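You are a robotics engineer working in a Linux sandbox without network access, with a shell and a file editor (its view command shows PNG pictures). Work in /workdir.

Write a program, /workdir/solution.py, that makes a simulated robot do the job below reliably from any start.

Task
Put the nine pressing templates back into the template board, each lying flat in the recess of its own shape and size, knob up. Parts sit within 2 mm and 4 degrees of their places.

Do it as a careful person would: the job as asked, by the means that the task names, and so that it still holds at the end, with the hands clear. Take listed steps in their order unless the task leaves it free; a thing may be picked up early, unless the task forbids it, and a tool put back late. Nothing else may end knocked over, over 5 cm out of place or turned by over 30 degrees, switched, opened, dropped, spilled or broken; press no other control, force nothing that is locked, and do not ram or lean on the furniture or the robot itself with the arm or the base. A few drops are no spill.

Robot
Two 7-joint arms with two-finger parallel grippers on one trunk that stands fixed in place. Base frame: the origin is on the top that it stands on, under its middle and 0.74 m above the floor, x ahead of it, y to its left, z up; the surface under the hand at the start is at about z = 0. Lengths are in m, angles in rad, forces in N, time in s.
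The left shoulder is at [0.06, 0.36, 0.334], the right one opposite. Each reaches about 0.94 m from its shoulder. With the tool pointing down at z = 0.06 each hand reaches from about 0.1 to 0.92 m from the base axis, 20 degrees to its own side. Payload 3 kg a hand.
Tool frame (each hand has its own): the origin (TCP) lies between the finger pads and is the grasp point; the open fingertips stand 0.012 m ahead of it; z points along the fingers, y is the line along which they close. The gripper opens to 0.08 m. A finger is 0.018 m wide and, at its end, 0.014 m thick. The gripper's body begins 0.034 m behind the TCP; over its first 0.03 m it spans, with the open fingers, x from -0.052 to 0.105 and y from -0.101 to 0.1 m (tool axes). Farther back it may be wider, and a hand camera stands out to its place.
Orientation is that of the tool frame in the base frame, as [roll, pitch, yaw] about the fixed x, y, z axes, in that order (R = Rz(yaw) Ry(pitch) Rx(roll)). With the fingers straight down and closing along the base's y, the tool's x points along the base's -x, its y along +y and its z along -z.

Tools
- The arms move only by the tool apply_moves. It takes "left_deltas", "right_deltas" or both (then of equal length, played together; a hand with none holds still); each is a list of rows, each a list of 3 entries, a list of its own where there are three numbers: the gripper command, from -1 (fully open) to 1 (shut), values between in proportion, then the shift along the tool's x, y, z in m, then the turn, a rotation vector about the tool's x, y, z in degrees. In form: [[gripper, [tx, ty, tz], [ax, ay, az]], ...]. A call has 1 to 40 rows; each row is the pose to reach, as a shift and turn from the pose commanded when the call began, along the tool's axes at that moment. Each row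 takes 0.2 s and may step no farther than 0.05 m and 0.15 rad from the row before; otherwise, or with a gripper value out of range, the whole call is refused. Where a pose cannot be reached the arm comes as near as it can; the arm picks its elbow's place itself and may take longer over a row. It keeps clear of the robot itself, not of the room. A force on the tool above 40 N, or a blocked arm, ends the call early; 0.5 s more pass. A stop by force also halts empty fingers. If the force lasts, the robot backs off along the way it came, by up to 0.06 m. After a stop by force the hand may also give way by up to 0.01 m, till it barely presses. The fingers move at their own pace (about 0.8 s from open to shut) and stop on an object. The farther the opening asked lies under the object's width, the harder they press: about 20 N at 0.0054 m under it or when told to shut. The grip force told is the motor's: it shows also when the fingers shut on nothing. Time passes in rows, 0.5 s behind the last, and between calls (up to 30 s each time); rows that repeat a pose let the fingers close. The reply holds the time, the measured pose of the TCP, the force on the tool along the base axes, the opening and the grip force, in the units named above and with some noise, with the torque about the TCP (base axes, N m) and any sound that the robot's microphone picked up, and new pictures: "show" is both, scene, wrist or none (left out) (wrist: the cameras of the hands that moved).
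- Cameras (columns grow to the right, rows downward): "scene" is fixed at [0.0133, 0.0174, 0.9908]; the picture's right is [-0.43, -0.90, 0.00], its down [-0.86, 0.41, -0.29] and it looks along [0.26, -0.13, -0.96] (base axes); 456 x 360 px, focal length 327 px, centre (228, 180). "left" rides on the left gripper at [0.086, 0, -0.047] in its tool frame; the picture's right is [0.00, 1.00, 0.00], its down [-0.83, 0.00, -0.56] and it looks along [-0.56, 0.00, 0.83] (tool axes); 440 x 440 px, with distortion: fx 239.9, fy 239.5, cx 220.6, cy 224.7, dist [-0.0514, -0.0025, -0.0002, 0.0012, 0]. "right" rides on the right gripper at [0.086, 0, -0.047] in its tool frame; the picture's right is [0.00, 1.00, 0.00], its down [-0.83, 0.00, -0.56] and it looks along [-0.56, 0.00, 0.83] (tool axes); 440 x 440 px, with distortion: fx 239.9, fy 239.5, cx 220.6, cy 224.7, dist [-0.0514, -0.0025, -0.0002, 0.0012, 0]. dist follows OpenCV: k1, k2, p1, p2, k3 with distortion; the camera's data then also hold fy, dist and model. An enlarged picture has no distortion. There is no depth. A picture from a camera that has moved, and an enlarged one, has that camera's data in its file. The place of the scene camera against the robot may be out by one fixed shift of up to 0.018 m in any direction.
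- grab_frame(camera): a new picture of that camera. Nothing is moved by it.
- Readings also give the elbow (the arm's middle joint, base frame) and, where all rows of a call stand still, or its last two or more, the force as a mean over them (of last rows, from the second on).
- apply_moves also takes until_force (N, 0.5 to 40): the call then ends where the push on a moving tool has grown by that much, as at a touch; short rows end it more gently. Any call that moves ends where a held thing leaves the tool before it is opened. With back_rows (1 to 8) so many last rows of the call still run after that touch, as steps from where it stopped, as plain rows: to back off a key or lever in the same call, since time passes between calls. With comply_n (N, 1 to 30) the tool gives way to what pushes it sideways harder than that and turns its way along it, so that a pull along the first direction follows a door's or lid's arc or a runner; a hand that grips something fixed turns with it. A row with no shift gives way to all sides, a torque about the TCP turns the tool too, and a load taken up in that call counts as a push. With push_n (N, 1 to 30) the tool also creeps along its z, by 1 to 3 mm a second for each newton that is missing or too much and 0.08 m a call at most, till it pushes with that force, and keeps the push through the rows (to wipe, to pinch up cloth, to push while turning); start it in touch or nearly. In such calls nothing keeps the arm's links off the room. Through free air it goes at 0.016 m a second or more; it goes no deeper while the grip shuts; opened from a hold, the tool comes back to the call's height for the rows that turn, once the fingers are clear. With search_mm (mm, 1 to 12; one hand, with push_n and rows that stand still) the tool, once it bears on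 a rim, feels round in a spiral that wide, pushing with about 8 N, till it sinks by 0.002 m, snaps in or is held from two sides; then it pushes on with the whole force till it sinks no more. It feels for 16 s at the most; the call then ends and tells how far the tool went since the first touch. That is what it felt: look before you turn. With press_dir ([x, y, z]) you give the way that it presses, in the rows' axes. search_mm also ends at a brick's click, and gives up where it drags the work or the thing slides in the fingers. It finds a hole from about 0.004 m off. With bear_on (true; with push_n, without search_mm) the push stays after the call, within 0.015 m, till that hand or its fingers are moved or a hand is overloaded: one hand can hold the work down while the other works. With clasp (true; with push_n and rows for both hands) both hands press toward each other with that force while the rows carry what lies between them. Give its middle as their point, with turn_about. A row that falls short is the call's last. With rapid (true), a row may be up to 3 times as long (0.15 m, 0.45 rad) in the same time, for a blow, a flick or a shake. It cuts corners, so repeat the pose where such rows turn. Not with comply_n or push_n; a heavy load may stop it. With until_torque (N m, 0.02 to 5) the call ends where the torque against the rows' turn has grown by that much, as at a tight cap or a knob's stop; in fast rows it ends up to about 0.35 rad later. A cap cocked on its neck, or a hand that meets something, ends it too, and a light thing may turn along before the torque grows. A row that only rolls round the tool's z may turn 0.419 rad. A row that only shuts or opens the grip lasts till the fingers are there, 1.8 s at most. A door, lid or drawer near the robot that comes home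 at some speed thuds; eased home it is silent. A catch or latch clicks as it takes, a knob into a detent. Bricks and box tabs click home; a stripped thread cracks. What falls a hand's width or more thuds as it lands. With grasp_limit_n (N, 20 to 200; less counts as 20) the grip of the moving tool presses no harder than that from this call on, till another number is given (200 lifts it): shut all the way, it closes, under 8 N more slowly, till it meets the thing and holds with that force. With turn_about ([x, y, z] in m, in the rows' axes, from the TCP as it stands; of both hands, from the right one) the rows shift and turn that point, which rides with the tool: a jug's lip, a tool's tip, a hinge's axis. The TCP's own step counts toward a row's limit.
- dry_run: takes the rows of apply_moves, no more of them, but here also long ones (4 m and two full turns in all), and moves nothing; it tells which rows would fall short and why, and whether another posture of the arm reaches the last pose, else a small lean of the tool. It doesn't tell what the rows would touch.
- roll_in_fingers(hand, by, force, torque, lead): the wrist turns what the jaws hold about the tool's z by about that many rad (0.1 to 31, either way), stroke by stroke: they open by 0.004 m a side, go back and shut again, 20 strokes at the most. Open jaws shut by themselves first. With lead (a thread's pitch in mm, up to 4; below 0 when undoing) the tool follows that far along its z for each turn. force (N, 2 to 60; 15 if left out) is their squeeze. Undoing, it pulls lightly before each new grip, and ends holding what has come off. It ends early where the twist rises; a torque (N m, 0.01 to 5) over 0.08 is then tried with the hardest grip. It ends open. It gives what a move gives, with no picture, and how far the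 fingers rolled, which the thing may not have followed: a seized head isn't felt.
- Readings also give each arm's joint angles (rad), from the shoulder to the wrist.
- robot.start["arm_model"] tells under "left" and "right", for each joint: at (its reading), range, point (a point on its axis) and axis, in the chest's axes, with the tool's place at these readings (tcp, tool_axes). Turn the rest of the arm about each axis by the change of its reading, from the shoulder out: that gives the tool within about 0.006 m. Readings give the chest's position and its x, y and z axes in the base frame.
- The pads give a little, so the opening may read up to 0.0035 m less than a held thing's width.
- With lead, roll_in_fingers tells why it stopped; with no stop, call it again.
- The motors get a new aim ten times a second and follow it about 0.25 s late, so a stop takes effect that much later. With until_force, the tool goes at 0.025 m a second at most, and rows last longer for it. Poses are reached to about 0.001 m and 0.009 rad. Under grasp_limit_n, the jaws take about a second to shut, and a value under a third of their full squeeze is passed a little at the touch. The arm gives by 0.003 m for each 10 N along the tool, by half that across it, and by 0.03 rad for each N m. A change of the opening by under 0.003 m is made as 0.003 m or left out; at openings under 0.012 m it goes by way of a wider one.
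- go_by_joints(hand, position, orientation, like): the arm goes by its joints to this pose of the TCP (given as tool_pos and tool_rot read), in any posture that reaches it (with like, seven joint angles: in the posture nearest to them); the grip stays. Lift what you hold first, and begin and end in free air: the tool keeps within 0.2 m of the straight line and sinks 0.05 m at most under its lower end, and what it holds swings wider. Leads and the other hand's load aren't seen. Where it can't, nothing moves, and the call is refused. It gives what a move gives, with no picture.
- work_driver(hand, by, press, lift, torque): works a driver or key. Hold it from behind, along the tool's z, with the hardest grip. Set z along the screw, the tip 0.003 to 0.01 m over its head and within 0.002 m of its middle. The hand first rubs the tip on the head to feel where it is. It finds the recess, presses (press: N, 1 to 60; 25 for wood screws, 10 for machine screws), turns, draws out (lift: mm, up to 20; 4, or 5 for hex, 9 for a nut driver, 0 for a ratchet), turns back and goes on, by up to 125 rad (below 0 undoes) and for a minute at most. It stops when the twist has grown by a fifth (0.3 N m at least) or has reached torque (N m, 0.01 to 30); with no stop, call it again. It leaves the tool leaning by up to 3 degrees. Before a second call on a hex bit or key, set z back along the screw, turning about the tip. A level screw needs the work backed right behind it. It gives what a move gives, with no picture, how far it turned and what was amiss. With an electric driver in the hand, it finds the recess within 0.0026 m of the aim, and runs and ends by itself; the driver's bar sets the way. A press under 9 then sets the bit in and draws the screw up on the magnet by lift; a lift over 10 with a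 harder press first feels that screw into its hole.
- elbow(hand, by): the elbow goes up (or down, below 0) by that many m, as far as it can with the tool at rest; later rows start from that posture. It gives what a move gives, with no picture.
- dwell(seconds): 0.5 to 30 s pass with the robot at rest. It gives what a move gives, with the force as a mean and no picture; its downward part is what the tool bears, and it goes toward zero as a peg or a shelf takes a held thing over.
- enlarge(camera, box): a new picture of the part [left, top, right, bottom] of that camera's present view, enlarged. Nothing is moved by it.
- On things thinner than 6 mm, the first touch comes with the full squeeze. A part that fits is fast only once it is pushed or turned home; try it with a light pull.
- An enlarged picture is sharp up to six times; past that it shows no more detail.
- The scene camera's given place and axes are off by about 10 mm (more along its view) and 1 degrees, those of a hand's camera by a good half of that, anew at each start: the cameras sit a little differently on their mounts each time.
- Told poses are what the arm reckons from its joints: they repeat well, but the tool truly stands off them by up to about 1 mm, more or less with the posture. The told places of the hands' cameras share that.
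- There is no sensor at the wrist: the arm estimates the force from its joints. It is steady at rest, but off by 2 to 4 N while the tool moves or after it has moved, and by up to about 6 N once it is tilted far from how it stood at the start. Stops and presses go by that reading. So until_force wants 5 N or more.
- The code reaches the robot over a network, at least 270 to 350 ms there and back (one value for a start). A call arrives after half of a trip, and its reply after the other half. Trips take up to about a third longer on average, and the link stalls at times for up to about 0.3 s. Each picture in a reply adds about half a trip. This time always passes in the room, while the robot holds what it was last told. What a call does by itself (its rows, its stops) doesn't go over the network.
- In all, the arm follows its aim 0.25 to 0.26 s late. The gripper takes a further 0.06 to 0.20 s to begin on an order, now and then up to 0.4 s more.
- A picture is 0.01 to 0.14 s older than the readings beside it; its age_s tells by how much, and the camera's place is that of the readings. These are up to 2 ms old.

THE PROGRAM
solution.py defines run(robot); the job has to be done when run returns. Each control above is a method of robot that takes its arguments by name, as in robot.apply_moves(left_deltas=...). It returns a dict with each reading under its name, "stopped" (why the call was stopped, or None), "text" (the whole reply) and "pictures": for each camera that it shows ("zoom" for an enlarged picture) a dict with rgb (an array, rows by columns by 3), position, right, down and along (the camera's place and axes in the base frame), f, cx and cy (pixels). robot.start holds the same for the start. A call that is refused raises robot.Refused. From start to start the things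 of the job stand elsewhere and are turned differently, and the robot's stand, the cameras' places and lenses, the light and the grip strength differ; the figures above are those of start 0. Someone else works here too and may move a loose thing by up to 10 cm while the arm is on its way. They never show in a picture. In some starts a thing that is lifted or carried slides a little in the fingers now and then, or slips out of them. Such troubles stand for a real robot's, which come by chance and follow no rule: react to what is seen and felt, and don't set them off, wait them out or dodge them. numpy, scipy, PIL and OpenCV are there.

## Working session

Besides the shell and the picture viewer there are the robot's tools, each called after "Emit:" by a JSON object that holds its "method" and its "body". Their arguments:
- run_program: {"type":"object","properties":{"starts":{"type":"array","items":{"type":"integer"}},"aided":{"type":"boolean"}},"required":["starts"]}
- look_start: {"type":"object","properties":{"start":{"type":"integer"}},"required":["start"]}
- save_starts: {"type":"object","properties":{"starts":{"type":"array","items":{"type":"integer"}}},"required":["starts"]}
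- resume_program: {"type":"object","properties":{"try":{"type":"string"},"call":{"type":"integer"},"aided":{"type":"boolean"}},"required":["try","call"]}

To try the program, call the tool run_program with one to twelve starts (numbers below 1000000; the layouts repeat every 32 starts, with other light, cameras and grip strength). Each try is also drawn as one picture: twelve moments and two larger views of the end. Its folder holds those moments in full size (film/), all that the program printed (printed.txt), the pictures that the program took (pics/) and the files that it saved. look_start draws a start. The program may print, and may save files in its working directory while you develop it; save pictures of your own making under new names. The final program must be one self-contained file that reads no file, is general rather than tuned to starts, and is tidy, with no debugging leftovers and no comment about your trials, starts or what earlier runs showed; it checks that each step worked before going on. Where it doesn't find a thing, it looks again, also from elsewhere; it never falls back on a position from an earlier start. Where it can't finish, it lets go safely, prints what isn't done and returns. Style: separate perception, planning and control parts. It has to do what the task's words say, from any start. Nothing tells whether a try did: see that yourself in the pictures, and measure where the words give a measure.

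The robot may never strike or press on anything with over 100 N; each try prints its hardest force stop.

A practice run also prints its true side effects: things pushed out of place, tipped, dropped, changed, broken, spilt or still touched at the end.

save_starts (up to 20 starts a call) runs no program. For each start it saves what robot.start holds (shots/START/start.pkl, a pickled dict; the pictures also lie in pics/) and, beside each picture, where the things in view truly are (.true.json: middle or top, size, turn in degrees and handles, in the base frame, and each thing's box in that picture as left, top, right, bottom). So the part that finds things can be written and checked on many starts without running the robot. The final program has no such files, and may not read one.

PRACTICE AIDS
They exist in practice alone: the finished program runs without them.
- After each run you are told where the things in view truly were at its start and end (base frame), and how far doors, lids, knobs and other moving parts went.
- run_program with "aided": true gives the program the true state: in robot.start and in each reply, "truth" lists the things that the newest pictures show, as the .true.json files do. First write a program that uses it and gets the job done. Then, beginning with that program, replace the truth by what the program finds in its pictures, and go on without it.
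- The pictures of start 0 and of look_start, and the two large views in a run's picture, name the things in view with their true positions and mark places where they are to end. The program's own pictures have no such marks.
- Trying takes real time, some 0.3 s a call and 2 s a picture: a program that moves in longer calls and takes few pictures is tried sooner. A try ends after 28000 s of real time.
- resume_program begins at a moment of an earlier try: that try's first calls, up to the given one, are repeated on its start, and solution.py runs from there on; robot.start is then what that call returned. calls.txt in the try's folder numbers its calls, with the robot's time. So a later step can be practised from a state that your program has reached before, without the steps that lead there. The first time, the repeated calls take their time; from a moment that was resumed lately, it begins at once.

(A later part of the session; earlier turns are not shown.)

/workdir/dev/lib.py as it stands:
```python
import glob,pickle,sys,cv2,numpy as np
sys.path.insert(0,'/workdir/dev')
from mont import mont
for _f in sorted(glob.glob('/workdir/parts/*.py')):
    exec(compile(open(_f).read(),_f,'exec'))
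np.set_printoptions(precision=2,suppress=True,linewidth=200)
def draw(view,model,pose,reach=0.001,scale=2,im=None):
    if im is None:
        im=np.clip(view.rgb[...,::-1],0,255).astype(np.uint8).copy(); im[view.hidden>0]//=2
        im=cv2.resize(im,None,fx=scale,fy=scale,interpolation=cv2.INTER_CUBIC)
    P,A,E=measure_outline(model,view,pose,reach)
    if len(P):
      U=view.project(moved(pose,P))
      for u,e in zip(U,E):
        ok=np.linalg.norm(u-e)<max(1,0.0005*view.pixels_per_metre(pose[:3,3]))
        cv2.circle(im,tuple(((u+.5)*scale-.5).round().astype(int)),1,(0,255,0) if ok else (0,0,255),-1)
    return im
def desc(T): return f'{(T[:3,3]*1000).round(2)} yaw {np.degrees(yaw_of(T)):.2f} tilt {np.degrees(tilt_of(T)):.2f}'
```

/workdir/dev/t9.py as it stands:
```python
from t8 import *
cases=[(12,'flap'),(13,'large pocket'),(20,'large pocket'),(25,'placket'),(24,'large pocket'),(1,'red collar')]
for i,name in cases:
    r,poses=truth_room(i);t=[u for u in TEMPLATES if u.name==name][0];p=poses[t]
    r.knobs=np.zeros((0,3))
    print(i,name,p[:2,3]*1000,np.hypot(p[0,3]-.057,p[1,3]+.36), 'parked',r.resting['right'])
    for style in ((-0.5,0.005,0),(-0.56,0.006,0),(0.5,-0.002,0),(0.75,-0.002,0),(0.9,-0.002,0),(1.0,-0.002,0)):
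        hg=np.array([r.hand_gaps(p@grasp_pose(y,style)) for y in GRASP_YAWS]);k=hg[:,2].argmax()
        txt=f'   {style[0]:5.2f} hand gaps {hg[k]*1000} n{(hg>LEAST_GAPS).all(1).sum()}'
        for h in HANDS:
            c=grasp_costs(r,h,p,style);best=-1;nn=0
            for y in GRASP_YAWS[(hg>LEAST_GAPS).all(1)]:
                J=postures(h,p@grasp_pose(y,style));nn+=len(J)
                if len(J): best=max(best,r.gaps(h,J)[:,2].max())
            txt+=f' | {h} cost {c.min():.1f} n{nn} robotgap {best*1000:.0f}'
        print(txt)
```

```bash
cd /workdir; cat parts/20_perception.py
```

```text
# ---------------------------------------------------------------------------
# Perception: pictures and colours
# ---------------------------------------------------------------------------

TINT_AXES = np.array([[1, -1, 0], [1, 1, -2], [1, 1, 1]]).T / np.array([2 ** 0.5, 6 ** 0.5, 3])


def tints(rgb):
    """Two log-colour components, which shade leaves alone, and the log-lightness."""
    return np.log(rgb + 8.0) @ TINT_AXES


def find_grey(rgb_pictures):
    """The tint that grey things have in a camera."""
    colours = np.concatenate([tints(rgb[::3, ::3].reshape(-1, 3)) for rgb in rgb_pictures])
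    colours = colours[(colours[:, 2] > 4.2) & (colours[:, 2] < 5.4), :2]
    grey = np.array([0.015, 0.045])
    for radius in (0.15, 0.10, 0.06, 0.04):
        near = colours[np.linalg.norm(colours - grey, axis=1) < radius]
        if len(near) > 20:
            grey = np.median(near, 0)
    return np.r_[grey, 0.0]


def ramp(values, low, high):
    return np.clip((values - low) / (high - low), 0.0, 1.0)


def hue_likeness(colours, tint, spread):
    """How far colours share a tint's hue and have at least a good part of its strength."""
    strength = np.linalg.norm(tint)
    along = colours[..., :2] @ tint / strength
    across = colours[..., :2] @ np.array([-tint[1], tint[0]]) / strength
    width = spread * (0.3 + np.abs(along))
    return np.exp(-0.5 * (across / width) ** 2) * ramp(along / strength, 0.35, 0.7)


def black_likeness(colours, lightness):
    """How far colours are neutral and no lighter than the given log-lightness."""
    neutral = 1 - ramp(np.linalg.norm(colours[..., :2], axis=-1), 0.10, 0.22)
    return neutral * (1 - ramp(colours[..., 2] - lightness, 0.12, 0.40))


@dataclass
class Grid:
    """A patch of the table as an array: rows run along x, columns along y."""
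    corner: np.ndarray
    cell: float
    shape: tuple

    @classmethod
    def around(cls, centre, reach, cell):
        reach = np.broadcast_to(reach, 2)
        return cls(np.asarray(centre[:2]) - reach, cell, tuple(int(2 * r / cell) + 1 for r in reach))

    def points(self):
        return np.moveaxis(np.indices(self.shape), 0, -1) * self.cell + self.corner

    def place(self, index):
        return self.corner + np.asarray(index) * self.cell

    def index(self, points):
        return (np.asarray(points)[..., :2] - self.corner) / self.cell


class View:
    """A picture without distortion, its camera's pose, and what the hand hides in it."""

    def __init__(self, picture, tool=None, opening=None):
        self.rgb = cv2.GaussianBlur(np.asarray(picture["rgb"], np.float32), (0, 0), 0.6)
        axes = np.c_[picture["right"], picture["down"], picture["along"]]
        self.told_pose = make_pose(Rotation.from_matrix(axes).as_matrix(), picture["position"])
        self.pose = self.told_pose
        self.focal = float(picture["f"])
        self.centre = np.array([picture["cx"], picture["cy"]]) - 0.5
        self.size = np.array(self.rgb.shape[1::-1])
        self.grey = np.zeros(3)
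        self.hidden = np.zeros(self.rgb.shape[:2], np.uint8)
        self.tool, self.opening = tool, opening

    @property
    def position(self):
        return self.pose[:3, 3]

    def local(self, points):
        return (np.asarray(points, float) - self.position) @ self.pose[:3, :3]

    def project(self, points):
        local = self.local(points)
        return local[..., :2] / np.maximum(local[..., 2:], 1e-3) * self.focal + self.centre

    def rays(self, pixels):
        flat = (pixels - self.centre) / self.focal
        return np.concatenate([flat, np.ones_like(flat[..., :1])], -1) @ self.pose[:3, :3].T

    def pixels_per_metre(self, point):
        return self.focal / max(self.local(point)[2], 0.02)

    def silhouette(self, solids, margin):
        """Mask of convex solids, grown by a margin in metres."""
        mask = np.zeros_like(self.hidden)
        for points in solids:
            if self.local(points)[:, 2].min() < 0.003:
                continue
            hull = cv2.convexHull(np.round(self.project(points)).astype(np.int32))
            cv2.fillConvexPoly(mask, hull, 1)
            width = 2 * margin * self.pixels_per_metre(points.mean(0))
            cv2.polylines(mask, [hull], True, 1, int(np.clip(width, 1, 200)))
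        return mask

    def shows(self, pixels, covered=None):
        """Which pixels lie in the picture and are not hidden."""
        hidden = self.hidden if covered is None else self.hidden | covered
        inside = ((pixels >= 3) & (pixels < self.size - 4)).all(-1)
        index = np.where(inside[..., None], pixels + 0.5, 0).astype(int)
        return inside & (hidden[index[..., 1], index[..., 0]] == 0)

    def sample(self, pixels):
        """Colours at a two-dimensional array of pixels."""
        return cv2.remap(self.rgb, np.clip(pixels, -9, 9999).astype(np.float32), None,
                         cv2.INTER_LINEAR, borderMode=cv2.BORDER_REPLICATE)

    def colours(self, rgb):
        return tints(rgb) - self.grey

    def median_colour(self, points, covered=None):
        pixels = self.project(points)
        pixels = pixels[self.shows(pixels, covered)]
        if len(pixels) < 4:
            return None
        return np.median(self.colours(self.sample(pixels[None])[0]), 0)

    def from_above(self, grid, z):
        """The colours of a level plane on a grid, and where the picture shows it."""
        points = np.dstack([grid.points(), np.full(grid.shape, z)])
        pixels = self.project(points)
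        return self.colours(self.sample(pixels)), self.shows(pixels)


# ---------------------------------------------------------------------------
# Perception: fitting a shape to its edges
# ---------------------------------------------------------------------------

@dataclass
class Fit:
    pose: np.ndarray
    support: float            # share of the visible outline that has an edge where it should
    count: int                # number of such edge points
    information: np.ndarray   # inverse covariance of a step from the pose

    def spread(self):
        """Standard deviations of the pose's shift and turn along its own axes."""
        return np.sqrt(np.diag(np.linalg.inv(self.information)))


class TemplateModel:
    """The outline of a plate, as the border of its colour."""

    def __init__(self, template, sunk=False):
        self.template, self.sunk = template, sunk
        self.darkening = sunk and not template.is_black
        self.points, self.normals = border_samples(template.outline, 0.0015)
        self.inner = at_height(np.r_[self.points - 0.002 * self.normals,
                                     self.points - 0.004 * self.normals], PLATE_THICKNESS)

    def outline(self, view, pose):
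        """Points of the outline, their normals, and the inner edge of the side seen there."""
        eye = moved(inverse(pose), view.position)
        side_seen = (((eye[:2] - self.points) * self.normals).sum(1) > 0) & (not self.sunk)
        return (at_height(self.points, ~side_seen * PLATE_THICKNESS), self.normals,
                at_height(self.points, PLATE_THICKNESS))

    def covered(self, view, pose):
        return view.silhouette([moved(pose, KNOB_POINTS)], 0.0015)

    def colour(self, view, pose):
        """The colour inside the outline, if it is this template's."""
        colour = view.median_colour(moved(pose, self.inner), self.covered(view, pose))
        if colour is None:
            return None
        if self.template.is_black:
            return colour if np.linalg.norm(colour[:2]) < 0.15 else None
        return colour if hue_likeness(colour, self.template.tint, 0.14) > 0.3 else None

    def likeness(self, view, pose):
        colour = self.colour(view, pose)
        if self.template.is_black:
            lightness = 4.2 if colour is None else colour[2]
            return lambda colours: black_likeness(colours, lightness)
        if colour is None:
            return lambda colours: hue_likeness(colours, self.template.tint, 0.12)
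        return lambda colours: hue_likeness(colours, colour[:2], 0.06)


class BoardModel:
    """The board's outline and its empty recesses, as the border of the wood."""
    darkening = False

    def __init__(self, filled=(), loose=()):
        """`loose` holds (template, pose) of those that may hide a part of the board."""
        self.loose = [moved(pose, points) for template, pose in loose
                      for points in (template.plate_corners(), KNOB_POINTS)]
        self.rim, self.rim_normals = border_samples(BOARD_OUTLINE, 0.005)
        self.filled = list(filled)
        self.walls, self.wall_normals = np.zeros((0, 2)), np.zeros((0, 2))
        for template in TEMPLATES:
            if template not in self.filled:
                points, normals = border_samples(template.outline + template.seat[:2, 3], 0.0025)
                self.walls = np.r_[self.walls, points]
                self.wall_normals = np.r_[self.wall_normals, normals]

    def outline(self, view, pose):
        eye = moved(inverse(pose), view.position)
        side_seen = ((eye[:2] - self.rim) * self.rim_normals).sum(1) > 0
        slope = ((eye[:2] - self.walls) * self.wall_normals).sum(1) / eye[2]
        level = RECESS_WALL[np.argmin(RECESS_WALL[:, 0] + slope[:, None] * RECESS_WALL[:, 1], 1)]
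        walls = at_height(self.walls + level[:, :1] * self.wall_normals, -level[:, 1])
        points = np.r_[at_height(self.rim, side_seen * -BOARD_HEIGHT), walls]
        return points, np.r_[self.rim_normals, -self.wall_normals], points

    def covered(self, view, pose):
        knobs = [moved(pose @ template.seat, KNOB_POINTS) for template in self.filled]
        return view.silhouette(knobs + self.loose, 0.002)

    def likeness(self, view, pose):
        return lambda colours: hue_likeness(colours, WOOD_TINT, 0.13)


def find_edges(view, outer, inner, normals, reach, likeness, darkening):
    """Along each normal, the offset in pixels at which a colour ends (nan where it doesn't).
    A side face of any colour may lie between the `inner` pixels and the `outer` ones.
    With `darkening` the colour ends at a dark gap, whatever hue that has."""
    offsets = np.arange(-reach - 3.0, reach + 3.01, 0.5)
    along = normals[:, None, ::-1] * (1, -1)

    def profile(pixels):
        lines = pixels[:, None] + offsets[:, None] * normals[:, None]
        rgb = sum(view.sample(lines + k * along) for k in (-1.2, 0.0, 1.2)) / 3
        return rgb, likeness(view.colours(rgb)), rgb[:, 7:-3] - rgb[:, 3:-7]

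    (rgb, outside, outer_step), (_, inside, inner_step) = profile(outer), profile(inner)
    outer_change, inner_change = np.linalg.norm((outer_step, inner_step), axis=-1)
    change = outer_change + inner_change
    border = inside[:, :-10] - outside[:, 10:]
    if darkening:
        border = inside[:, :-10] * ((outer_step * rgb[:, :-10] ** 2).sum(-1) < 0)
    peak = (change[:, 1:-1] >= change[:, :-2]) & (change[:, 1:-1] >= change[:, 2:])
    usable = peak & (border[:, 1:-1] > 0.3) & (change[:, 1:-1] > 9.0)
    strength = np.log1p(outer_change / 3) + 0.7 * np.log1p(inner_change / 3)
    nearness = 1 - 0.3 * (offsets[6:-6] / max(reach, 1.0)) ** 2
    score = usable * (np.sqrt(np.abs(border)) * strength)[:, 1:-1] * nearness
    best = score.argmax(1) + 1
    rows = np.arange(len(best))
    before, top, after = (change[rows, best + k] for k in (-1, 0, 1))
    fine = np.clip(0.5 * (after - before) / np.maximum(2 * top - before - after, 1e-6), -1, 1)
    return np.where(score.max(1) > 0, offsets[best + 5] + 0.5 * fine, np.nan)


def measure_outline(model, view, pose, reach):
    """Visible outline points of a model, their picture normals and the edges found for them."""
    points, normals, inner = model.outline(view, pose)
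    pixels, inner = view.project(moved(pose, points)), view.project(moved(pose, inner))
    covered = model.covered(view, pose)
    shown = view.shows(pixels, covered) & view.shows(inner, covered)
    if not shown.any():
        return np.zeros((0, 3)), np.zeros((0, 2)), np.zeros((0, 2))
    points, normals, pixels = points[shown], at_height(normals[shown], 0.0), pixels[shown]
    outward = view.project(moved(pose, points + 1e-4 * normals)) - pixels
    along = view.project(moved(pose, points + 1e-4 * np.cross(normals, (0, 0, 1)))) - pixels
    across = along[:, ::-1] * (1, -1) / np.linalg.norm(along, axis=1, keepdims=True)
    across *= np.sign((across * outward).sum(1, keepdims=True))
    scale = np.median([view.pixels_per_metre(p) for p in moved(pose, points[::8])])
    offsets = find_edges(view, pixels, inner[shown], across, round(np.clip(reach * scale, 2, 60)),
                         model.likeness(view, pose), model.darkening)
    return points, across, pixels + offsets[:, None] * across


def edge_errors(view, pose, points, across, edges):
    """Distances in pixels from outline points to their edges, and their change with the pose."""
    local = view.local(moved(pose, points))
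    errors = ((edges - view.project(moved(pose, points))) * across).sum(1)
    pull = np.c_[across, -(across * local[:, :2]).sum(1) / local[:, 2]] * view.focal / local[:, 2:]
    pull = pull @ view.pose[:3, :3].T @ pose[:3, :3]
    return errors, np.c_[pull, np.cross(points, pull)]


EDGE_NOISE = 1.5   # pixels; generous, since neighbouring edge points err together


def stiffness_of(leeway, frame):
    """The inverse covariance of a step whose parts in another frame have the given spreads."""
    turn, shift = frame[:3, :3], frame[:3, 3]
    into_frame = np.block([[turn, np.cross(shift, turn.T).T], [np.zeros((3, 3)), turn]])
    return into_frame.T @ np.diag(1 / np.square(leeway)) @ into_frame


def fit_pose(model, views, guess, leeway, reaches, frame=np.eye(4)):
    """Fit a model to its edges. `leeway` is how far each part of the guess may be off: shift and
    turn in axes in which the model has the pose `frame`. `reaches` tells how far to search for
    the edges in successive rounds."""
    stiffness = stiffness_of(leeway, frame)
    pose, information, hits, total = guess, stiffness, 0, 0
    for reach in reaches:
        outlines = [measure_outline(model, view, pose, reach) for view in views]
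        total = sum(len(points) for points, _, _ in outlines)
        for _ in range(5):
            information, hits = stiffness.copy(), 0
            pull = -stiffness @ to_step(inverse(guess) @ pose)
            for view, (points, across, edges) in zip(views, outlines):
                found = ~np.isnan(edges[:, 0])
                errors, slopes = edge_errors(view, pose, points[found], across[found], edges[found])
                scale = view.pixels_per_metre(pose[:3, 3])
                weights = (1 + (errors / max(0.8, 0.3 * reach * scale)) ** 2) ** -2 / EDGE_NOISE ** 2
                information += slopes.T @ (slopes * weights[:, None])
                pull += slopes.T @ (errors * weights)
                hits += int((np.abs(errors) < max(1.0, 0.0005 * scale)).sum())
            pose = pose @ from_step(np.linalg.solve(information, pull))
    return Fit(pose, hits / max(total, 1), hits, information)


FLAT = np.array([0.03, 0.03, 0.001, 0.002, 0.002, 0.5])
LYING = np.array([0.03, 0.03, 0.003, 0.02, 0.02, 0.5])
NUDGED = np.array([0.01, 0.01, 0.002, 0.004, 0.004, 0.05])
FREE = np.array([0.03, 0.03, 0.03, 0.3, 0.3, 0.5])
WIDE_SEARCH = (0.008, 0.005, 0.003, 0.0015, 0.0008, 0.0008)
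CLOSE_SEARCH = (0.003, 0.0015, 0.0008, 0.0008)


# ---------------------------------------------------------------------------
# Perception: finding the board and the templates
# ---------------------------------------------------------------------------

def turned_patterns(paint, radius, cell, count):
    """A pattern drawn at `count` yaws. `paint(canvas, to_pixels)` draws it."""
    half = int(radius / cell) + 1
    for yaw in np.arange(count) * 2 * np.pi / count:
        def to_pixels(polygon, turn=rot_z(yaw)[:2, :2]):
            return np.round((polygon @ turn.T / cell + half)[:, ::-1] * 16).astype(np.int32)
        canvas = np.zeros((2 * half + 1, 2 * half + 1), np.float32)
        paint(canvas, to_pixels)
        yield yaw, canvas / np.abs(canvas).sum()


def best_matches(evidence, patterns):
    """For each cell the best score among the patterns centred there, and that pattern's yaw."""
    scores = np.full(evidence.shape, -1.0, np.float32)
    yaws = np.zeros(evidence.shape)
    for yaw, pattern in patterns:
        score = cv2.filter2D(evidence.astype(np.float32), -1, pattern,
                             borderType=cv2.BORDER_CONSTANT)
        yaws[score > scores] = yaw
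        scores = np.maximum(scores, score)
    return scores, yaws


def paint_board(canvas, to_pixels):
    cv2.fillConvexPoly(canvas, to_pixels(BOARD_OUTLINE * 1.13), -1.0, shift=4)
    cv2.fillConvexPoly(canvas, to_pixels(BOARD_OUTLINE), 1.0, shift=4)
    for template in TEMPLATES:
        cv2.fillConvexPoly(canvas, to_pixels(template.outline + template.seat[:2, 3]), -2.0, shift=4)


def search_board(model, view, grid):
    """Find the board anywhere on a grid; all six parts of its pose are fitted."""
    colours, shown = view.from_above(grid, BOARD_HEIGHT)
    evidence = (2 * hue_likeness(colours, WOOD_TINT, 0.15) - 1) * shown
    scores, yaws = best_matches(evidence, turned_patterns(paint_board, 0.205, grid.cell, 90))
    index = np.unravel_index(scores.argmax(), scores.shape)
    guess = flat_pose(*grid.place(index), BOARD_HEIGHT, yaws[index])
    fit = fit_pose(model, [view], guess, (0.03, 0.03, 0.02, 0.03, 0.03, 0.2),
                   (0.012,) + WIDE_SEARCH)
    return fit if scores[index] > 0.1 and fit.support > 0.45 and fit.count > 60 else None


def plate_evidence(template, colours, cell):
    """How much each cell of a view from above looks like this template's plate."""
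    if not template.is_black:
        return hue_likeness(colours, template.tint, 0.12)
    size = int(0.05 / cell) | 1
    lightness = cv2.GaussianBlur(colours[..., 2].astype(np.float32), (0, 0), 1.0)
    ground = ndimage.grey_closing(ndimage.grey_opening(lightness, size // 2), size)
    return black_likeness(colours, ground - 0.65)


def has_knob(model, view, pose):
    """Whether a pale knob is seen on a plate of the template's colour."""
    plate = model.colour(view, pose)
    top, neck = (view.median_colour(moved(pose, at_height(circle(0.003), z)))
                 for z in (KNOB_TOP, 2 * PLATE_THICKNESS))
    if plate is None or top is None or neck is None or np.linalg.norm(top[:2]) > 0.2:
        return False
    if model.template.is_black:
        return top[2] > plate[2] + 0.45 and neck[2] > plate[2] + 0.15
    return top[2] > plate[2] - 0.15


def nearest_views(views, point, count):
    """The views that show a point and its surroundings largest."""
    around = point + at_height(circle(0.03, 6), 0.0)
    showing = [view for view in views if view.shows(view.project(around)).sum() >= 4]
    return sorted(showing, key=lambda view: np.linalg.norm(view.position - point) / view.focal)[:count]


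def is_template(model, views, fit):
    """Whether a fit has the outline, the colour and the knob of its template."""
    return (fit.support > 0.55 and fit.count > 25
            and any(has_knob(model, view, fit.pose) for view in views))


def search_template(template, views, grid, z):
    """Fits of a template lying about flat at about height z anywhere on a grid."""
    likeness, shown = 0.0, 0
    for view in views:
        colours, in_view = view.from_above(grid, z + PLATE_THICKNESS)
        likeness, shown = likeness + plate_evidence(template, colours, grid.cell) * in_view, shown + in_view
    likeness, shown = likeness / np.maximum(shown, 1), shown > 0
    size = int(0.04 / grid.cell)
    density = cv2.blur(likeness, (size, size))
    peaks = np.argwhere((density > 0.15) & (density == ndimage.maximum_filter(density, size)))

    def paint(canvas, to_pixels):
        outline = to_pixels(template.outline)
        cv2.polylines(canvas, [outline], True, -1.0, size // 2, shift=4)
        cv2.fillConvexPoly(canvas, outline, 1.5, shift=4)
        cv2.fillConvexPoly(canvas, to_pixels(circle(0.01)), 0.0, shift=4)

    patterns = list(turned_patterns(paint, 0.054, grid.cell, 60))
    evidence, half, guesses = (2 * likeness - 1) * shown, int(0.07 / grid.cell), []
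    for peak in sorted(peaks, key=lambda peak: -density[tuple(peak)])[:30]:
        low = np.maximum(peak - half, 0)
        patch = evidence[low[0]:peak[0] + half + 1, low[1]:peak[1] + half + 1]
        for first in range(0, len(patterns), 10):
            scores, yaws = best_matches(patch, patterns[first:first + 10])
            index = np.unravel_index(scores.argmax(), scores.shape)
            guesses.append((scores[index], flat_pose(*grid.place(low + index), z, yaws[index])))

    model, fits, tried = TemplateModel(template), [], []
    for score, guess in sorted(guesses, key=lambda option: -option[0]):
        near = nearest_views(views, guess[:3, 3], 2)
        if (score > 0.3 and len(tried) < 12 and any(model.colour(view, guess) is not None for view in near)
                and not any(is_near(guess, other, 0.006, 0.25) for other in tried)):
            tried.append(guess)
            fit = fit_pose(model, near, guess, LYING, WIDE_SEARCH[1:])
            if is_template(model, near, fit):
                fits.append(fit)
    return fits


def refit_template(template, views, guess):
    """The pose of a loose template near a guess: level, unless it is seen not to be."""
    model = TemplateModel(template)
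    fit = fit_pose(model, views, guess, FREE, WIDE_SEARCH)
    level = levelled(fit.pose, fit.pose[2, 3])
    flat = fit_pose(model, views, level, FLAT + (0, 0, 0.01, 0, 0, 0), CLOSE_SEARCH)
    if tilt_of(fit.pose) < 0.04 or flat.support > fit.support - 0.03:
        fit = flat
    return fit if is_template(model, views, fit) else None


# How far a held template may be off, in the tool's axes: the pads keep it centred and square.
STEADY_GRIP = np.array([0.0008, 0.0007, 0.0012, 0.01, 0.015, 0.03])
SLIPPED_GRIP = np.array([0.003, 0.001, 0.004, 0.025, 0.2, 0.4])


def fit_grip(template, view, grip):
    """The fit of a held template whose pose in the tool frame was last `grip`."""
    model, guess = TemplateModel(template), view.tool @ grip
    steady = fit_pose(model, [view], guess, STEADY_GRIP, CLOSE_SEARCH, grip)
    if steady.support > 0.95:
        return steady
    slips = [(0, 0, drop, 0, pitch, turn) for drop, pitch, turn in
             ((0, 0, 0), (0.004, 0, 0), (0, -0.2, 0), (0, 0.2, 0), (0, 0, -0.3), (0, 0, 0.3))]
    slipped = max((fit_pose(model, [view], view.tool @ from_step(slip) @ grip, SLIPPED_GRIP,
                            WIDE_SEARCH, grip) for slip in np.array(slips)),
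                  key=lambda fit: fit.count * fit.support)
    return slipped if slipped.support > steady.support + 0.08 else steady


SEAT_PLAY = np.array([0.001, 0.001, 0.0007, 0.005, 0.005, 0.02])
SEAT_LEEWAY = np.array([0.003, 0.003, 0.003, 0.06, 0.06, 0.1])


def fit_seated(template, views, board):
    """The fit of a template that lies in its recess, if it is seen there."""
    seat, model = board @ template.seat, TemplateModel(template, sunk=True)
    fit = fit_pose(model, views, seat, SEAT_PLAY, CLOSE_SEARCH[1:])
    return fit if is_template(model, views, fit) and is_near(fit.pose, seat, 0.002, 0.04) else None


def is_seated(template, view, board):
    """Whether a close picture shows a template lying level in its recess."""
    fit = fit_seated(template, [view], board)
    if fit is None or fit.support < (0.6 if template.is_black else 0.8):
        return False
    free = fit_pose(TemplateModel(template, sunk=True), [view], fit.pose, SEAT_LEEWAY,
                    CLOSE_SEARCH[1:])
    return tilt_of(inverse(board) @ free.pose) < 0.04
```

```bash
cd /workdir; cat parts/30_survey.py; cat dev/harness.py; cat dev/x_common.py; cat dev/xb.sh; cat dev/build.sh; ls dev runs
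```

```text
# ---------------------------------------------------------------------------
# Perception: a hand camera's mount
# ---------------------------------------------------------------------------

MOUNT_LEEWAY = np.array([0.006, 0.006, 0.006, 0.012, 0.012, 0.012])
ARM_NOISE = np.array([0.0004, 0.0004, 0.0004, 0.0012, 0.0012, 0.0012])


def calibrate_mount(sightings):
    """A camera's true pose in the frame that it is told to have, and the board's pose.
    `sightings` holds (view, free fit of the board in that view)."""
    seen = [(view.told_pose, inverse(fit.pose) @ view.pose, np.linalg.cholesky(fit.information).T)
            for view, fit in sightings]
    first = sightings[0][1].pose

    def unpack(values):
        mount = from_step(values[:6] * MOUNT_LEEWAY)
        board = flat_pose(*(first[:2, 3] + 0.1 * values[6:8]), BOARD_HEIGHT + 0.001 * values[8],
                          yaw_of(first) + values[9])
        return mount, board, values[10:].reshape(-1, 6) * ARM_NOISE

    def errors(values):
        mount, board, slips = unpack(values)
        misfits = [weights @ to_step(camera @ inverse(told @ mount @ from_step(slip)) @ board)
                   for (told, camera, weights), slip in zip(seen, slips)]
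        return np.concatenate(misfits + [values])

    solution = least_squares(errors, np.zeros(10 + 6 * len(seen)), loss="soft_l1", f_scale=2.0)
    return unpack(solution.x)[:2]


# ---------------------------------------------------------------------------
# Perception: the heights of the things around
# ---------------------------------------------------------------------------

ROOM_GRID = Grid.around((0.35, -0.1), (0.65, 1.0), 0.01)
UNSEEN_HEIGHT = 0.28


def near_shoulders(grid):
    return np.hypot(grid.points()[..., 0] - 0.06, np.abs(grid.points()[..., 1]) - 0.36) < 0.22


def plane_warp(view, partner, z):
    """The homography from one view's pixels to another's by way of a level plane."""
    pixels = np.array([(0, 0), (1, 0), (1, 1), (0, 1)]) * 100.0 + view.centre - 50
    rays = view.rays(pixels)
    points = view.position + rays * (z - view.position[2]) / rays[:, 2:]
    return cv2.getPerspectiveTransform(pixels.astype(np.float32),
                                       partner.project(points).astype(np.float32))


def stereo_heights(view, partners):
    """For each pixel the height at which it best matches nearby views; nan where that is unsure."""
    def window(values):
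        return cv2.blur(values, (7, 7))

    def shades(source):
        return np.log(source.rgb.mean(2) + 20.0) - 4.5

    def blocked(source):
        return cv2.dilate(np.pad(source.hidden[1:-1, 1:-1], 1, constant_values=1), np.ones((9, 9)))

    def warped(image, warp, outside):
        return cv2.warpPerspective(image, warp, tuple(view.size), borderValue=outside,
                                   flags=cv2.INTER_LINEAR | cv2.WARP_INVERSE_MAP)

    own = shades(view)
    mean = window(own)
    contrast = np.sqrt(np.maximum(window(own * own) - mean * mean, 1e-5))
    others = [(partner, shades(partner), blocked(partner)) for partner in partners]
    nearness = np.linspace(1 / 1.5, 1 / 0.13, 120)
    scores = np.empty((len(nearness),) + own.shape, np.float32)
    for score, z in zip(scores, view.position[2] - 1 / nearness):
        score[:] = 1.0
        for partner, image, unusable in others:
            warp = plane_warp(view, partner, z)
            other = warped(image, warp, 0.0)
            other_mean = window(other)
            other_contrast = np.sqrt(np.maximum(window(other * other) - other_mean ** 2, 1e-5))
            match = ((window(own * other) - mean * other_mean)
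                     / (0.5 * (contrast ** 2 + other_contrast ** 2)))
            np.minimum(score, np.where(warped(unusable, warp, 1), -1.0, match), out=score)

    best = scores.argmax(0).clip(1, len(nearness) - 2)[None]
    before, top, after = (np.take_along_axis(scores, best + k, 0)[0] for k in (-1, 0, 1))
    steps = best[0] + np.clip(0.5 * (after - before) / np.maximum(2 * top - before - after, 1e-6),
                              -1, 1)
    for k in range(-4, 5):
        np.put_along_axis(scores, (best + k).clip(0, len(nearness) - 1), -1.0, 0)
    sure = ((top > 0.7) & (1 - scores.max(0) > 2.0 * (1 - top) + 0.03) & (contrast > 0.025)
            & (np.minimum(before, after) > 0) & (blocked(view) == 0))
    steps = np.where(sure, 8 * steps, -1).astype(np.int16)
    steps = cv2.filterSpeckles(steps, -1, 40, 8)[0]
    heights = view.position[2] - 1 / np.interp(steps / 8, np.arange(len(nearness)), nearness)
    return np.where(steps >= 0, heights, np.nan)


def disc(radius):
    return cv2.getStructuringElement(cv2.MORPH_ELLIPSE, (2 * radius + 1,) * 2)


def map_heights(stereo_views, is_known):
    """Heights on ROOM_GRID from (view, its stereo heights). `is_known` tells the points that
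    belong to things modelled otherwise. What no view shows counts as high."""
    measured = np.zeros(ROOM_GRID.shape, np.float32)
    seen = near_shoulders(ROOM_GRID)
    ground = np.dstack([ROOM_GRID.points(), np.zeros(ROOM_GRID.shape)])
    for view, heights in stereo_views:
        pixels = np.argwhere(np.nan_to_num(heights) > 0.02)
        rays = view.rays(pixels[:, ::-1].astype(float))
        depths = (heights[tuple(pixels.T)] - view.position[2]) / rays[:, 2]
        points = view.position + rays * depths[:, None]
        index = np.round(ROOM_GRID.index(points)).astype(int)
        keep = ((index >= 0) & (index < ROOM_GRID.shape)).all(1) & ~is_known(points)
        counts, tops = np.zeros(ROOM_GRID.shape), np.zeros_like(measured)
        np.add.at(counts, tuple(index[keep].T), 1)
        np.maximum.at(tops, tuple(index[keep].T), points[keep, 2])
        measured = np.maximum(measured, tops * (counts >= 4))
        tall = np.zeros_like(view.hidden)
        tall[tuple(pixels[keep & (points[:, 2] > 0.04)].T)] = 1
        seen |= view.shows(view.project(ground), cv2.morphologyEx(tall, cv2.MORPH_CLOSE, disc(20)))

    patches, _ = ndimage.label(measured > 0, np.ones((3, 3)))
    measured[np.bincount(patches.ravel())[patches] < 4] = 0.0
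    measured = cv2.morphologyEx(measured, cv2.MORPH_CLOSE, disc(2))
    unseen = cv2.morphologyEx((~seen & (measured == 0)).astype(np.uint8), cv2.MORPH_OPEN, disc(4))
    return np.maximum(unseen * UNSEEN_HEIGHT, extend_slopes(measured))


def steep_plane(places, tops):
    """The steep plane z = (x, y, 1) . plane that most cells lie on, and which of them do."""
    picks = np.random.default_rng(0).integers(len(tops), size=(400, 3))
    planes = (np.linalg.pinv(places[picks]) @ tops[picks, None])[..., 0]
    steepness = np.hypot(planes[:, 0], planes[:, 1])
    on = (np.abs(planes @ places.T - tops) < 0.014) & ((steepness > 0.9) & (steepness < 3))[:, None]
    on = on[on.sum(1).argmax()]
    return np.linalg.lstsq(places[on], tops[on], rcond=None)[0], on


def extend_slopes(heights):
    """Continue large slanted faces, whose upper parts stereo tends to miss, up and to the back."""
    cells = np.dstack([ROOM_GRID.points(), np.ones(ROOM_GRID.shape)])
    patches, count = ndimage.label(heights > 0.03)
    extended = heights
    for patch in (patches == label for label in range(1, count + 1)):
        if patch.sum() < 25 or heights[patch].max() < 0.09:
            continue
        plane, on = steep_plane(cells[patch], heights[patch])
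        face = cells[patch][on]
        if on.sum() >= 20 and np.ptp(face @ plane) > 0.05 and face.mean(0)[:2] @ plane[:2] > 0:
            sideways = np.array([-plane[1], plane[0], 0.0])
            low, high = np.percentile(face @ sideways, (1, 99))
            within = (cells @ sideways >= low) & (cells @ sideways <= high)
            extended = np.maximum(extended, within * np.clip(cells @ plane, 0.0, UNSEEN_HEIGHT))
    return extended


def map_bare_table(views, grid, samples):
    """Which cells of a grid look like the table does at some sample points."""
    colours, shown = zip(*(view.from_above(grid, 0.0) for view in views))
    masked = np.ma.masked_array(colours, ~np.array(shown)[..., None].repeat(3, -1))
    colours = np.ma.median(masked, 0).filled(0.0)
    index = np.round(grid.index(samples)).astype(int).clip(0, np.array(grid.shape) - 1)
    table = np.median(colours[tuple(index.T)], 0)
    lightness = colours[..., 2].astype(np.float32)
    smooth = cv2.morphologyEx(lightness, cv2.MORPH_GRADIENT, disc(1)) < 0.15
    return (smooth & (np.linalg.norm(colours[..., :2] - table[:2], axis=-1) < 0.06)
            & (np.abs(lightness - table[2]) < 0.6))


# ===== development harness (not part of the final program) =====
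import pickle, time, traceback
np.set_printoptions(precision=2, suppress=True, linewidth=200)
LOG, EVENTS, STATE = [], [], {'truth': {}, 'pic': -1}
def desc(T): return f'{(T[:3,3]*1000).round(1)} y{np.degrees(yaw_of(T)):.1f} t{np.degrees(tilt_of(T)):.1f}'
def sdesc(T):
    s = to_step(T); return f'{(s[:3]*1000).round(1)} {np.degrees(s[3:]).round(1)}'
_notes = open('notes.txt', 'w')
def note(*a): print(f"[{STATE.get('t',0):.0f}s c{len(LOG)} p{STATE['pic']}]", *a, file=_notes, flush=True)
_print = print
def print(*a, **k):
    _print(*a, **k)
    if 'file' not in k: note('##', *a)
class Logged:
    def __init__(s, robot):
        s._r, s.start, s.Refused = robot, robot.start, robot.Refused
    def __getattr__(s, name):
        def f(**k):
            try: r = getattr(s._r, name)(**k)
            except s._r.Refused as e:
                LOG.append((name, k, str(e))); note('REFUSED', name, e); raise
            LOG.append((name, k, {a: b for a, b in r.items() if a != 'pictures'}))
            STATE['t'] = r.get('time_s', STATE.get('t', 0))
            if r.get('pictures'): STATE['pic'] += 1
            for t in r.get('truth') or []: STATE['truth'][t['name']] = t
            if name == 'dry_run' and 'every row is in' not in r['text']: note('DRY', r['text'][:300])
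            if r.get('stopped'): note('stopped', name, r['stopped'][:80])
            if name == 'go_by_joints':
                d = np.array(r[k['hand'] + '_joint angles']) - k['like']
                if abs(d).max() > 0.2: note('posture off', np.array(k['like']), d)
            return r
        return f
PICS = []
_vinit = View.__init__
def _view_init(s, picture, *a):
    _vinit(s, picture, *a); s.id = len(PICS); PICS.append(({k: v for k, v in picture.items() if k != 'rgb'}, cv2.imencode('.png', np.asarray(picture['rgb']))[1], a))
View.__init__ = _view_init
def freeze(x):
    if isinstance(x, View): return ('view', x.id, x.pose.copy(), x.grey.copy(), np.packbits(x.hidden))
    if isinstance(x, Template): return ('template', x.name)
    if isinstance(x, Fit): return ('fit', x.pose, x.support, x.count, x.information)
    if isinstance(x, Grid): return ('grid', x.corner, x.cell, x.shape)
    if isinstance(x, (list, tuple, set)): return [freeze(v) for v in x]
    if isinstance(x, dict): return [(freeze(k), freeze(v)) for k, v in x.items()]
    return x.copy() if isinstance(x, np.ndarray) else x
def truth_of(name):
    t = STATE['truth'].get(name + ' template')
    return '' if t is None else f"TRUE {np.array(t['centre'])*1000} y{t['yaw']} t{t.get('tilt')}"
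def spy(name, tell, owner=None):
    f = getattr(owner, name) if owner else globals()[name]
    def g(*a, **k):
        t0 = time.time(); before = freeze(a[1:] if owner else a)
        r = f(*a, **k)
        if not owner and name in ('fit_grip', 'is_seated', 'fit_seated', 'refit_template', 'calibrate_mount'): EVENTS.append((name, before, freeze(r), dict(STATE['truth'])))
        text = tell(r, *a)
        if text: note(name, text, f'({time.time()-t0:.1f}s)')
        return r
    setattr(owner, name, g) if owner else globals().__setitem__(name, g)
def _seated(r, t, view, board):
    seat = board @ t.seat; m = TemplateModel(t, sunk=True); f = fit_pose(m, [view], seat, SEAT_PLAY, CLOSE_SEARCH[1:]); g = fit_pose(m, [view], f.pose, SEAT_LEEWAY, CLOSE_SEARCH[1:])
    return f'{t.name} {r} sup {f.support:.2f} n{f.count} {sdesc(inverse(seat) @ f.pose)} tilt {np.degrees(tilt_of(inverse(board) @ g.pose)):.1f} {truth_of(t.name)}'
def _farseated(r, t, views, board):
    if len(views) == 1: return
    return f'{t.name} ' + ('None' if r is None else f'sup {r.support:.2f} n{r.count} {sdesc(inverse(board @ t.seat) @ r.pose)}') + f' {truth_of(t.name)}'
def _board(r, job, view, extra=()):
    if r is None: return 'None'
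    EVENTS.append(('sight_board', freeze([view, job.seated, list(job.loose.items()) + list(extra)]), r, dict(STATE['truth'])))
    f = fit_pose(job.board_model(extra), [view], r, FLAT, CLOSE_SEARCH[-1:])
    return f'{desc(r)} sup {f.support:.2f} n{f.count}'
spy('fit_grip', lambda r, t, v, g: f'{t.name} sup {r.support:.2f} n{r.count} change {sdesc(inverse(g) @ inverse(v.tool) @ r.pose)} w{v.opening}')
spy('is_seated', _seated)
spy('fit_seated', _farseated)
spy('refit_template', lambda r, t, v, g: f'{t.name} ' + ('None' if r is None else f'sup {r.support:.2f} n{r.count} {desc(r.pose)} {truth_of(t.name)}'))
spy('calibrate_mount', lambda r, s: f'{sdesc(r[0])} board {desc(r[1])} {[(round(f.support, 2), f.count) for _, f in s]}')
spy('search', lambda r, job, t, *a: f'{t.name} {desc(job.loose[t]) if r else None}', Job)
spy('plan', lambda r, job, t, spots: (spots or r.hand is None) and f'{t.name} {r.cost:.1f} {r.hand} lean {0 if r.hand is None else np.pi - tilt_of(r.grasp):.2f} spot {None if r.spot is None else desc(r.spot)}', Job)
spy('sight_board', _board, Job)
spy('search_moved_board', lambda r, *a: 'None' if r is None else desc(r), Job)
spy('plan_route', lambda r, room, h, g, l, ref: (r is None or len(ref)) and f'{h} refused {len(ref)} stops {r and len(r)} from {room.joints[h]} to {g}')
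spy('lower', lambda r, job, st, pose, ab: f'height {r*1000:.1f} off {sdesc(inverse(pose) @ job.arms.tool(job.load.hand) @ job.load.grip)} F{job.arms.readings[job.load.hand + "_force"]} q{job.arms.joints(job.load.hand)}', Job)
def _heights(r, job):
    EVENTS.append(('survey', freeze([job.loose, job.room.board, job.bare, job.table_grid, job.cameras.mounts, job.cameras.greys]), None, dict(STATE['truth'])))
spy('survey', _heights, Job)
spy('map_heights', lambda r, *a: EVENTS.append(('heights', None, r, None)))
_run = run
def run(robot):
    try:
        _run(Logged(robot))
    except Exception:
        traceback.print_exc(); note(traceback.format_exc()); raise
    finally:
        pickle.dump(dict(log=LOG, events=EVENTS, pics=PICS, start={k: v for k, v in robot.start.items() if k != 'pictures'}), open('log.pkl', 'wb'))
def truth_setup(job, robot):
    T = dict(STATE['truth']); T.update({t['name']: t for t in robot.start['truth']})
    b = T['template board']; job.room.board = flat_pose(*b['centre'][:2], 0.019, np.radians(b['yaw']))
    P = ROOM_GRID.points(); H = np.clip((P[..., 0] - b['centre'][0] - 0.125) * 1.43, 0, 0.28)
    H = np.maximum(H, 0.09 * ((np.abs(P[..., 1] - b['centre'][1]) > 0.32) & (P[..., 0] > 0.25)))
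    job.room.set_heights(H)
    return T
#!/bin/sh
cd /workdir; cat parts/*.py dev/harness.py dev/x_common.py "$1" > solution.py; python3 -c "import ast;ast.parse(open('solution.py').read())"
#!/bin/sh
cd /workdir; cat parts/*.py > solution.py
[ "$1" = final ] || cat dev/harness.py >> solution.py
python3 -c "import ast;ast.parse(open('solution.py').read())" && wc -l solution.py
dev:
60_job_old.txt
build.sh
col.py
e10.py
e11.py
e12.py
e13.py
e14.py
e15.py
e16.py
e17.py
e18.py
e19.py
e20.py
ed.py
explore_base.py
gbj.pkl
harness.py
kin.py
kin0.py
layouts.py
lib.py
m1.py
m2.py
mont.py
rp.py
show.py
t1.py
t2.py
t3.py
t4.py
t5.py
t6.py
t7.py
t8.py
t9.py
v1.py
v2.py
v3.py
x.npy
x_common.py
xb.sh

runs:
002_start1
004_start0
005_start0
006_start0
007_start0
008_start0
009_start0
010_start0
011_start0
012_start0
013_start24
014_start24
015_start0
015_start24
015_start6
```

```bash
cd /workdir; python3 dev/t9.py 2>&1 | cut -c1-170; cat dev/v1.py; cat dev/rp.py; ls runs/015_start24/pics | head -80 | tr '\n' ' '
```

```text
12 flap [ 133. -464.] 0.128809937504837 parked [-0.48 -0.57 -0.05  2.34 -0.03  1.38  0.03]
   -0.50 hand gaps [364.11 -11.7    2.56] n0 | right cost inf n0 robotgap -1000 | left cost inf n0 robotgap -1000
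   -0.56 hand gaps [366.33 -18.19   7.11] n0 | right cost inf n0 robotgap -1000 | left cost inf n0 robotgap -1000
    0.50 hand gaps [320.19   8.79 -25.26] n0 | right cost inf n0 robotgap -1000 | left cost inf n0 robotgap -1000
    0.75 hand gaps [317.04  -1.8  -13.75] n0 | right cost inf n0 robotgap -1000 | left cost inf n0 robotgap -1000
    0.90 hand gaps [408.82   7.3   -5.22] n0 | right cost inf n0 robotgap -1000 | left cost inf n0 robotgap -1000
    1.00 hand gaps [374.01  -0.88   3.23] n0 | right cost inf n0 robotgap -1000 | left cost inf n0 robotgap -1000
13 large pocket [  57. -223.] 0.13699999999999998 parked [-0.37 -0.58 -0.15  2.33 -0.08  1.38  0.08]
   -0.50 hand gaps [357.04   6.77   1.36] n0 | right cost inf n0 robotgap -1000 | left cost inf n0 robotgap -1000
   -0.56 hand gaps [357.85  -0.23   5.64] n0 | right cost inf n0 robotgap -1000 | left cost inf n0 robotgap -1000
    0.50 hand gaps [342.87   8.79 -16.63] n0 | right cost inf n0 robotgap -1000 | left cost inf n0 robotgap -1000
    0.75 hand gaps [338.69   8.67  -4.21] n0 | right cost inf n0 robotgap -1000 | left cost inf n0 robotgap -1000
    0.90 hand gaps [349.24   7.3    2.36] n0 | right cost inf n0 robotgap -1000 | left cost inf n0 robotgap -1000
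    1.00 hand gaps [360.62   0.71   9.87] n0 | right cost inf n0 robotgap -1000 | left cost inf n0 robotgap -1000
20 large pocket [ 176. -318.] 0.1261942946412396 parked [-0.37 -0.58 -0.15  2.33 -0.08  1.38  0.08]
   -0.50 hand gaps [188.98   6.77  -0.45] n0 | right cost inf n0 robotgap -1000 | left cost inf n0 robotgap -1000
   -0.56 hand gaps [183.59  -0.23   4.1 ] n0 | right cost inf n0 robotgap -1000 | left cost inf n0 robotgap -1000
    0.50 hand gaps [211.58   8.79 -27.33] n0 | right cost inf n0 robotgap -1000 | left cost inf n0 robotgap -1000
    0.75 hand gaps [168.16   8.67 -14.79] n0 | right cost inf n0 robotgap -1000 | left cost inf n0 robotgap -1000
    0.90 hand gaps [139.85   7.3   -7.69] n0 | right cost inf n0 robotgap -1000 | left cost inf n0 robotgap -1000
    1.00 hand gaps [164.94   0.71   0.6 ] n0 | right cost inf n0 robotgap -1000 | left cost inf n0 robotgap -1000
25 placket [  97. -238.] 0.12839003076563227 parked [-0.37 -0.58 -0.15  2.33 -0.08  1.38  0.08]
   -0.50 hand gaps [326.58   6.77   1.97] n0 | right cost inf n0 robotgap -1000 | left cost inf n0 robotgap -1000
   -0.56 hand gaps [327.89  -0.23   6.51] n0 | right cost inf n0 robotgap -1000 | left cost inf n0 robotgap -1000
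    0.50 hand gaps [302.39   8.79 -26.39] n0 | right cost inf n0 robotgap -1000 | left cost inf n0 robotgap -1000
    0.75 hand gaps [294.57   8.67 -14.48] n0 | right cost inf n0 robotgap -1000 | left cost inf n0 robotgap -1000
    0.90 hand gaps [281.73   7.3   -5.97] n0 | right cost inf n0 robotgap -1000 | left cost inf n0 robotgap -1000
    1.00 hand gaps [328.01   0.71   2.8 ] n0 | right cost inf n0 robotgap -1000 | left cost inf n0 robotgap -1000
24 large pocket [ 191. -356.] 0.13405968819895114 parked [-0.48 -0.57 -0.05  2.34 -0.03  1.38  0.03]
   -0.50 hand gaps [146.71   6.77   7.88] n7 | right cost inf n418 robotgap 8 | left cost 1.9 n372 robotgap 8
   -0.56 hand gaps [138.72  -0.23  12.42] n0 | right cost inf n0 robotgap -1000 | left cost inf n0 robotgap -1000
    0.50 hand gaps [188.23   8.79 -17.41] n0 | right cost inf n0 robotgap -1000 | left cost inf n0 robotgap -1000
    0.75 hand gaps [157.6    8.67  -7.3 ] n0 | right cost inf n0 robotgap -1000 | left cost inf n0 robotgap -1000
    0.90 hand gaps [121.54   7.3    0.08] n0 | right cost inf n0 robotgap -1000 | left cost inf n0 robotgap -1000
    1.00 hand gaps [126.9    0.71   8.48] n0 | right cost inf n0 robotgap -1000 | left cost inf n0 robotgap -1000
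1 red collar [ 162. -252.] 0.1506286825275983 parked [-0.37 -0.58 -0.15  2.33 -0.08  1.38  0.08]
   -0.50 hand gaps [248.52   6.77  23.96] n8 | right cost 5.6 n422 robotgap 24 | left cost 0.9 n1774 robotgap 24
   -0.56 hand gaps [248.53  -0.23  28.51] n0 | right cost inf n0 robotgap -1000 | left cost inf n0 robotgap -1000
    0.50 hand gaps [251.88   8.79  -5.89] n0 | right cost inf n0 robotgap -1000 | left cost inf n0 robotgap -1000
    0.75 hand gaps [236.99   8.67   7.25] n4 | right cost 2.0 n522 robotgap 7 | left cost 1.8 n615 robotgap 7
    0.90 hand gaps [273.65   7.3   16.55] n12 | right cost 0.8 n1626 robotgap 17 | left cost 1.3 n1859 robotgap 17
    1.00 hand gaps [237.43   0.71  25.04] n0 | right cost inf n0 robotgap -1000 | left cost inf n0 robotgap -1000
from rp import *
r=Run(sys.argv[1])
ims=[]
for i in map(int,sys.argv[2:]):
    p,png,a=r.pics[i]; im=cv2.imdecode(png,1)[...,::-1].copy()
    ims.append(label(cv2.resize(im,(520,520),interpolation=cv2.INTER_CUBIC),f'{i} f{p["f"]:.0f} {im.shape[0]}'))
cv2.imwrite('../view/a.png',mont(ims,3))
from lib import *
TN={t.name:t for t in TEMPLATES}
class Run:
    def __init__(s,n):
        n,_,k=str(n).partition("_");s.dir=glob.glob(f"/workdir/runs/{int(n):03d}_start{k or chr(42)}")[0];d=pickle.load(open(s.dir+'/log.pkl','rb'));s.log,s.events,s.pics,s.start=d['log'],d['events'],d['pics'],d['start']
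    def view(s,i):
        p,png,a=s.pics[i];v=View(dict(p,rgb=cv2.imdecode(png,1)),*a);v.id=i;return v
    def thaw(s,x):
        if isinstance(x,tuple) and x and isinstance(x[0],str):
            if x[0]=='view':
                v=s.view(x[1]);v.pose,v.grey=x[2],x[3];v.hidden=np.unpackbits(x[4])[:v.hidden.size].reshape(v.hidden.shape);return v
            if x[0]=='template': return TN[x[1]]
            if x[0]=='fit': return Fit(*x[1:])
            if x[0]=='grid': return Grid(*x[1:])
        if isinstance(x,(list,tuple)): return [s.thaw(v) for v in x]
        return x
    def ev(s,name): return [(s.thaw(a),s.thaw(r),T) for n,a,r,T in s.events if n==name]
def sdesc(T):
    s=to_step(T); return f'{(s[:3]*1000).round(1)} {np.degrees(s[3:]).round(1)}'
def label(im,t,y=16):
    cv2.putText(im,t,(3,y),0,0.55,(0,0,0),3);cv2.putText(im,t,(3,y),0,0.55,(0,255,255),1);return im
def crop(im,v,pt,half,scale=2,size=400):
    c=v.project(pt)*scale;r=half*v.pixels_per_metre(pt)*scale;k=size/2/r
    return cv2.warpAffine(im,np.array([[k,0,size/2-k*c[0]],[0,k,size/2-k*c[1]]]),(size,size),flags=cv2.INTER_AREA)
def hmap(H,T=None,k=5):
    im=cv2.applyColorMap(np.clip(H/0.28*255,0,255).astype(np.uint8),cv2.COLORMAP_TURBO);im[H==0]=200
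    im=cv2.resize(im,None,fx=k,fy=k,interpolation=cv2.INTER_NEAREST)
    for n,t in (T or {}).items():
        c=np.array([[1,1],[1,-1],[-1,-1],[-1,1]])*np.array(t['size'][:2])/2@rot_z(np.radians(t['yaw']))[:2,:2].T+t['centre'][:2]
        cv2.polylines(im,[((ROOM_GRID.index(c)[:,::-1]+.5)*k).astype(int)],True,(0,0,0))
    return np.ascontiguousarray(im[::-1,::-1])[k*15:-k*15,k*15:-k*5]
000_left.json 000_left.png 000_right.json 000_right.png 000_scene.json 000_scene.png 006_scene.json 006_scene.png 011_zoom.json 011_zoom.png 015_zoom.json 015_zoom.png 018_zoom.json 018_zoom.png 022_zoom.json 022_zoom.png 026_zoom.json 026_zoom.png 029_zoom.json 029_zoom.png 033_zoom.json 033_zoom.png 037_zoom.json 037_zoom.png 040_zoom.json 040_zoom.png 044_zoom.json 044_zoom.png 047_zoom.json 047_zoom.png 051_zoom.json 051_zoom.png 055_zoom.json 055_zoom.png 059_zoom.json 059_zoom.png 062_zoom.json 062_zoom.png 066_zoom.json 066_zoom.png 070_zoom.json 070_zoom.png 073_zoom.json 073_zoom.png 077_zoom.json 077_zoom.png 081_zoom.json 081_zoom.png 084_zoom.json 084_zoom.png 089_zoom.json 089_zoom.png 098_zoom.json 098_zoom.png 103_zoom.json 103_zoom.png 115_zoom.json 115_zoom.png 120_zoom.json 120_zoom.png 131_zoom.json 131_zoom.png 136_zoom.json 136_zoom.png 147_zoom.json 147_zoom.png 150_zoom.json 150_zoom.png 160_zoom.json 160_zoom.png 165_zoom.json 165_zoom.png 176_zoom.json 176_zoom.png 180_zoom.json 180_zoom.png 188_zoom.json 188_zoom.png 192_zoom.json 192_zoom.png 
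```

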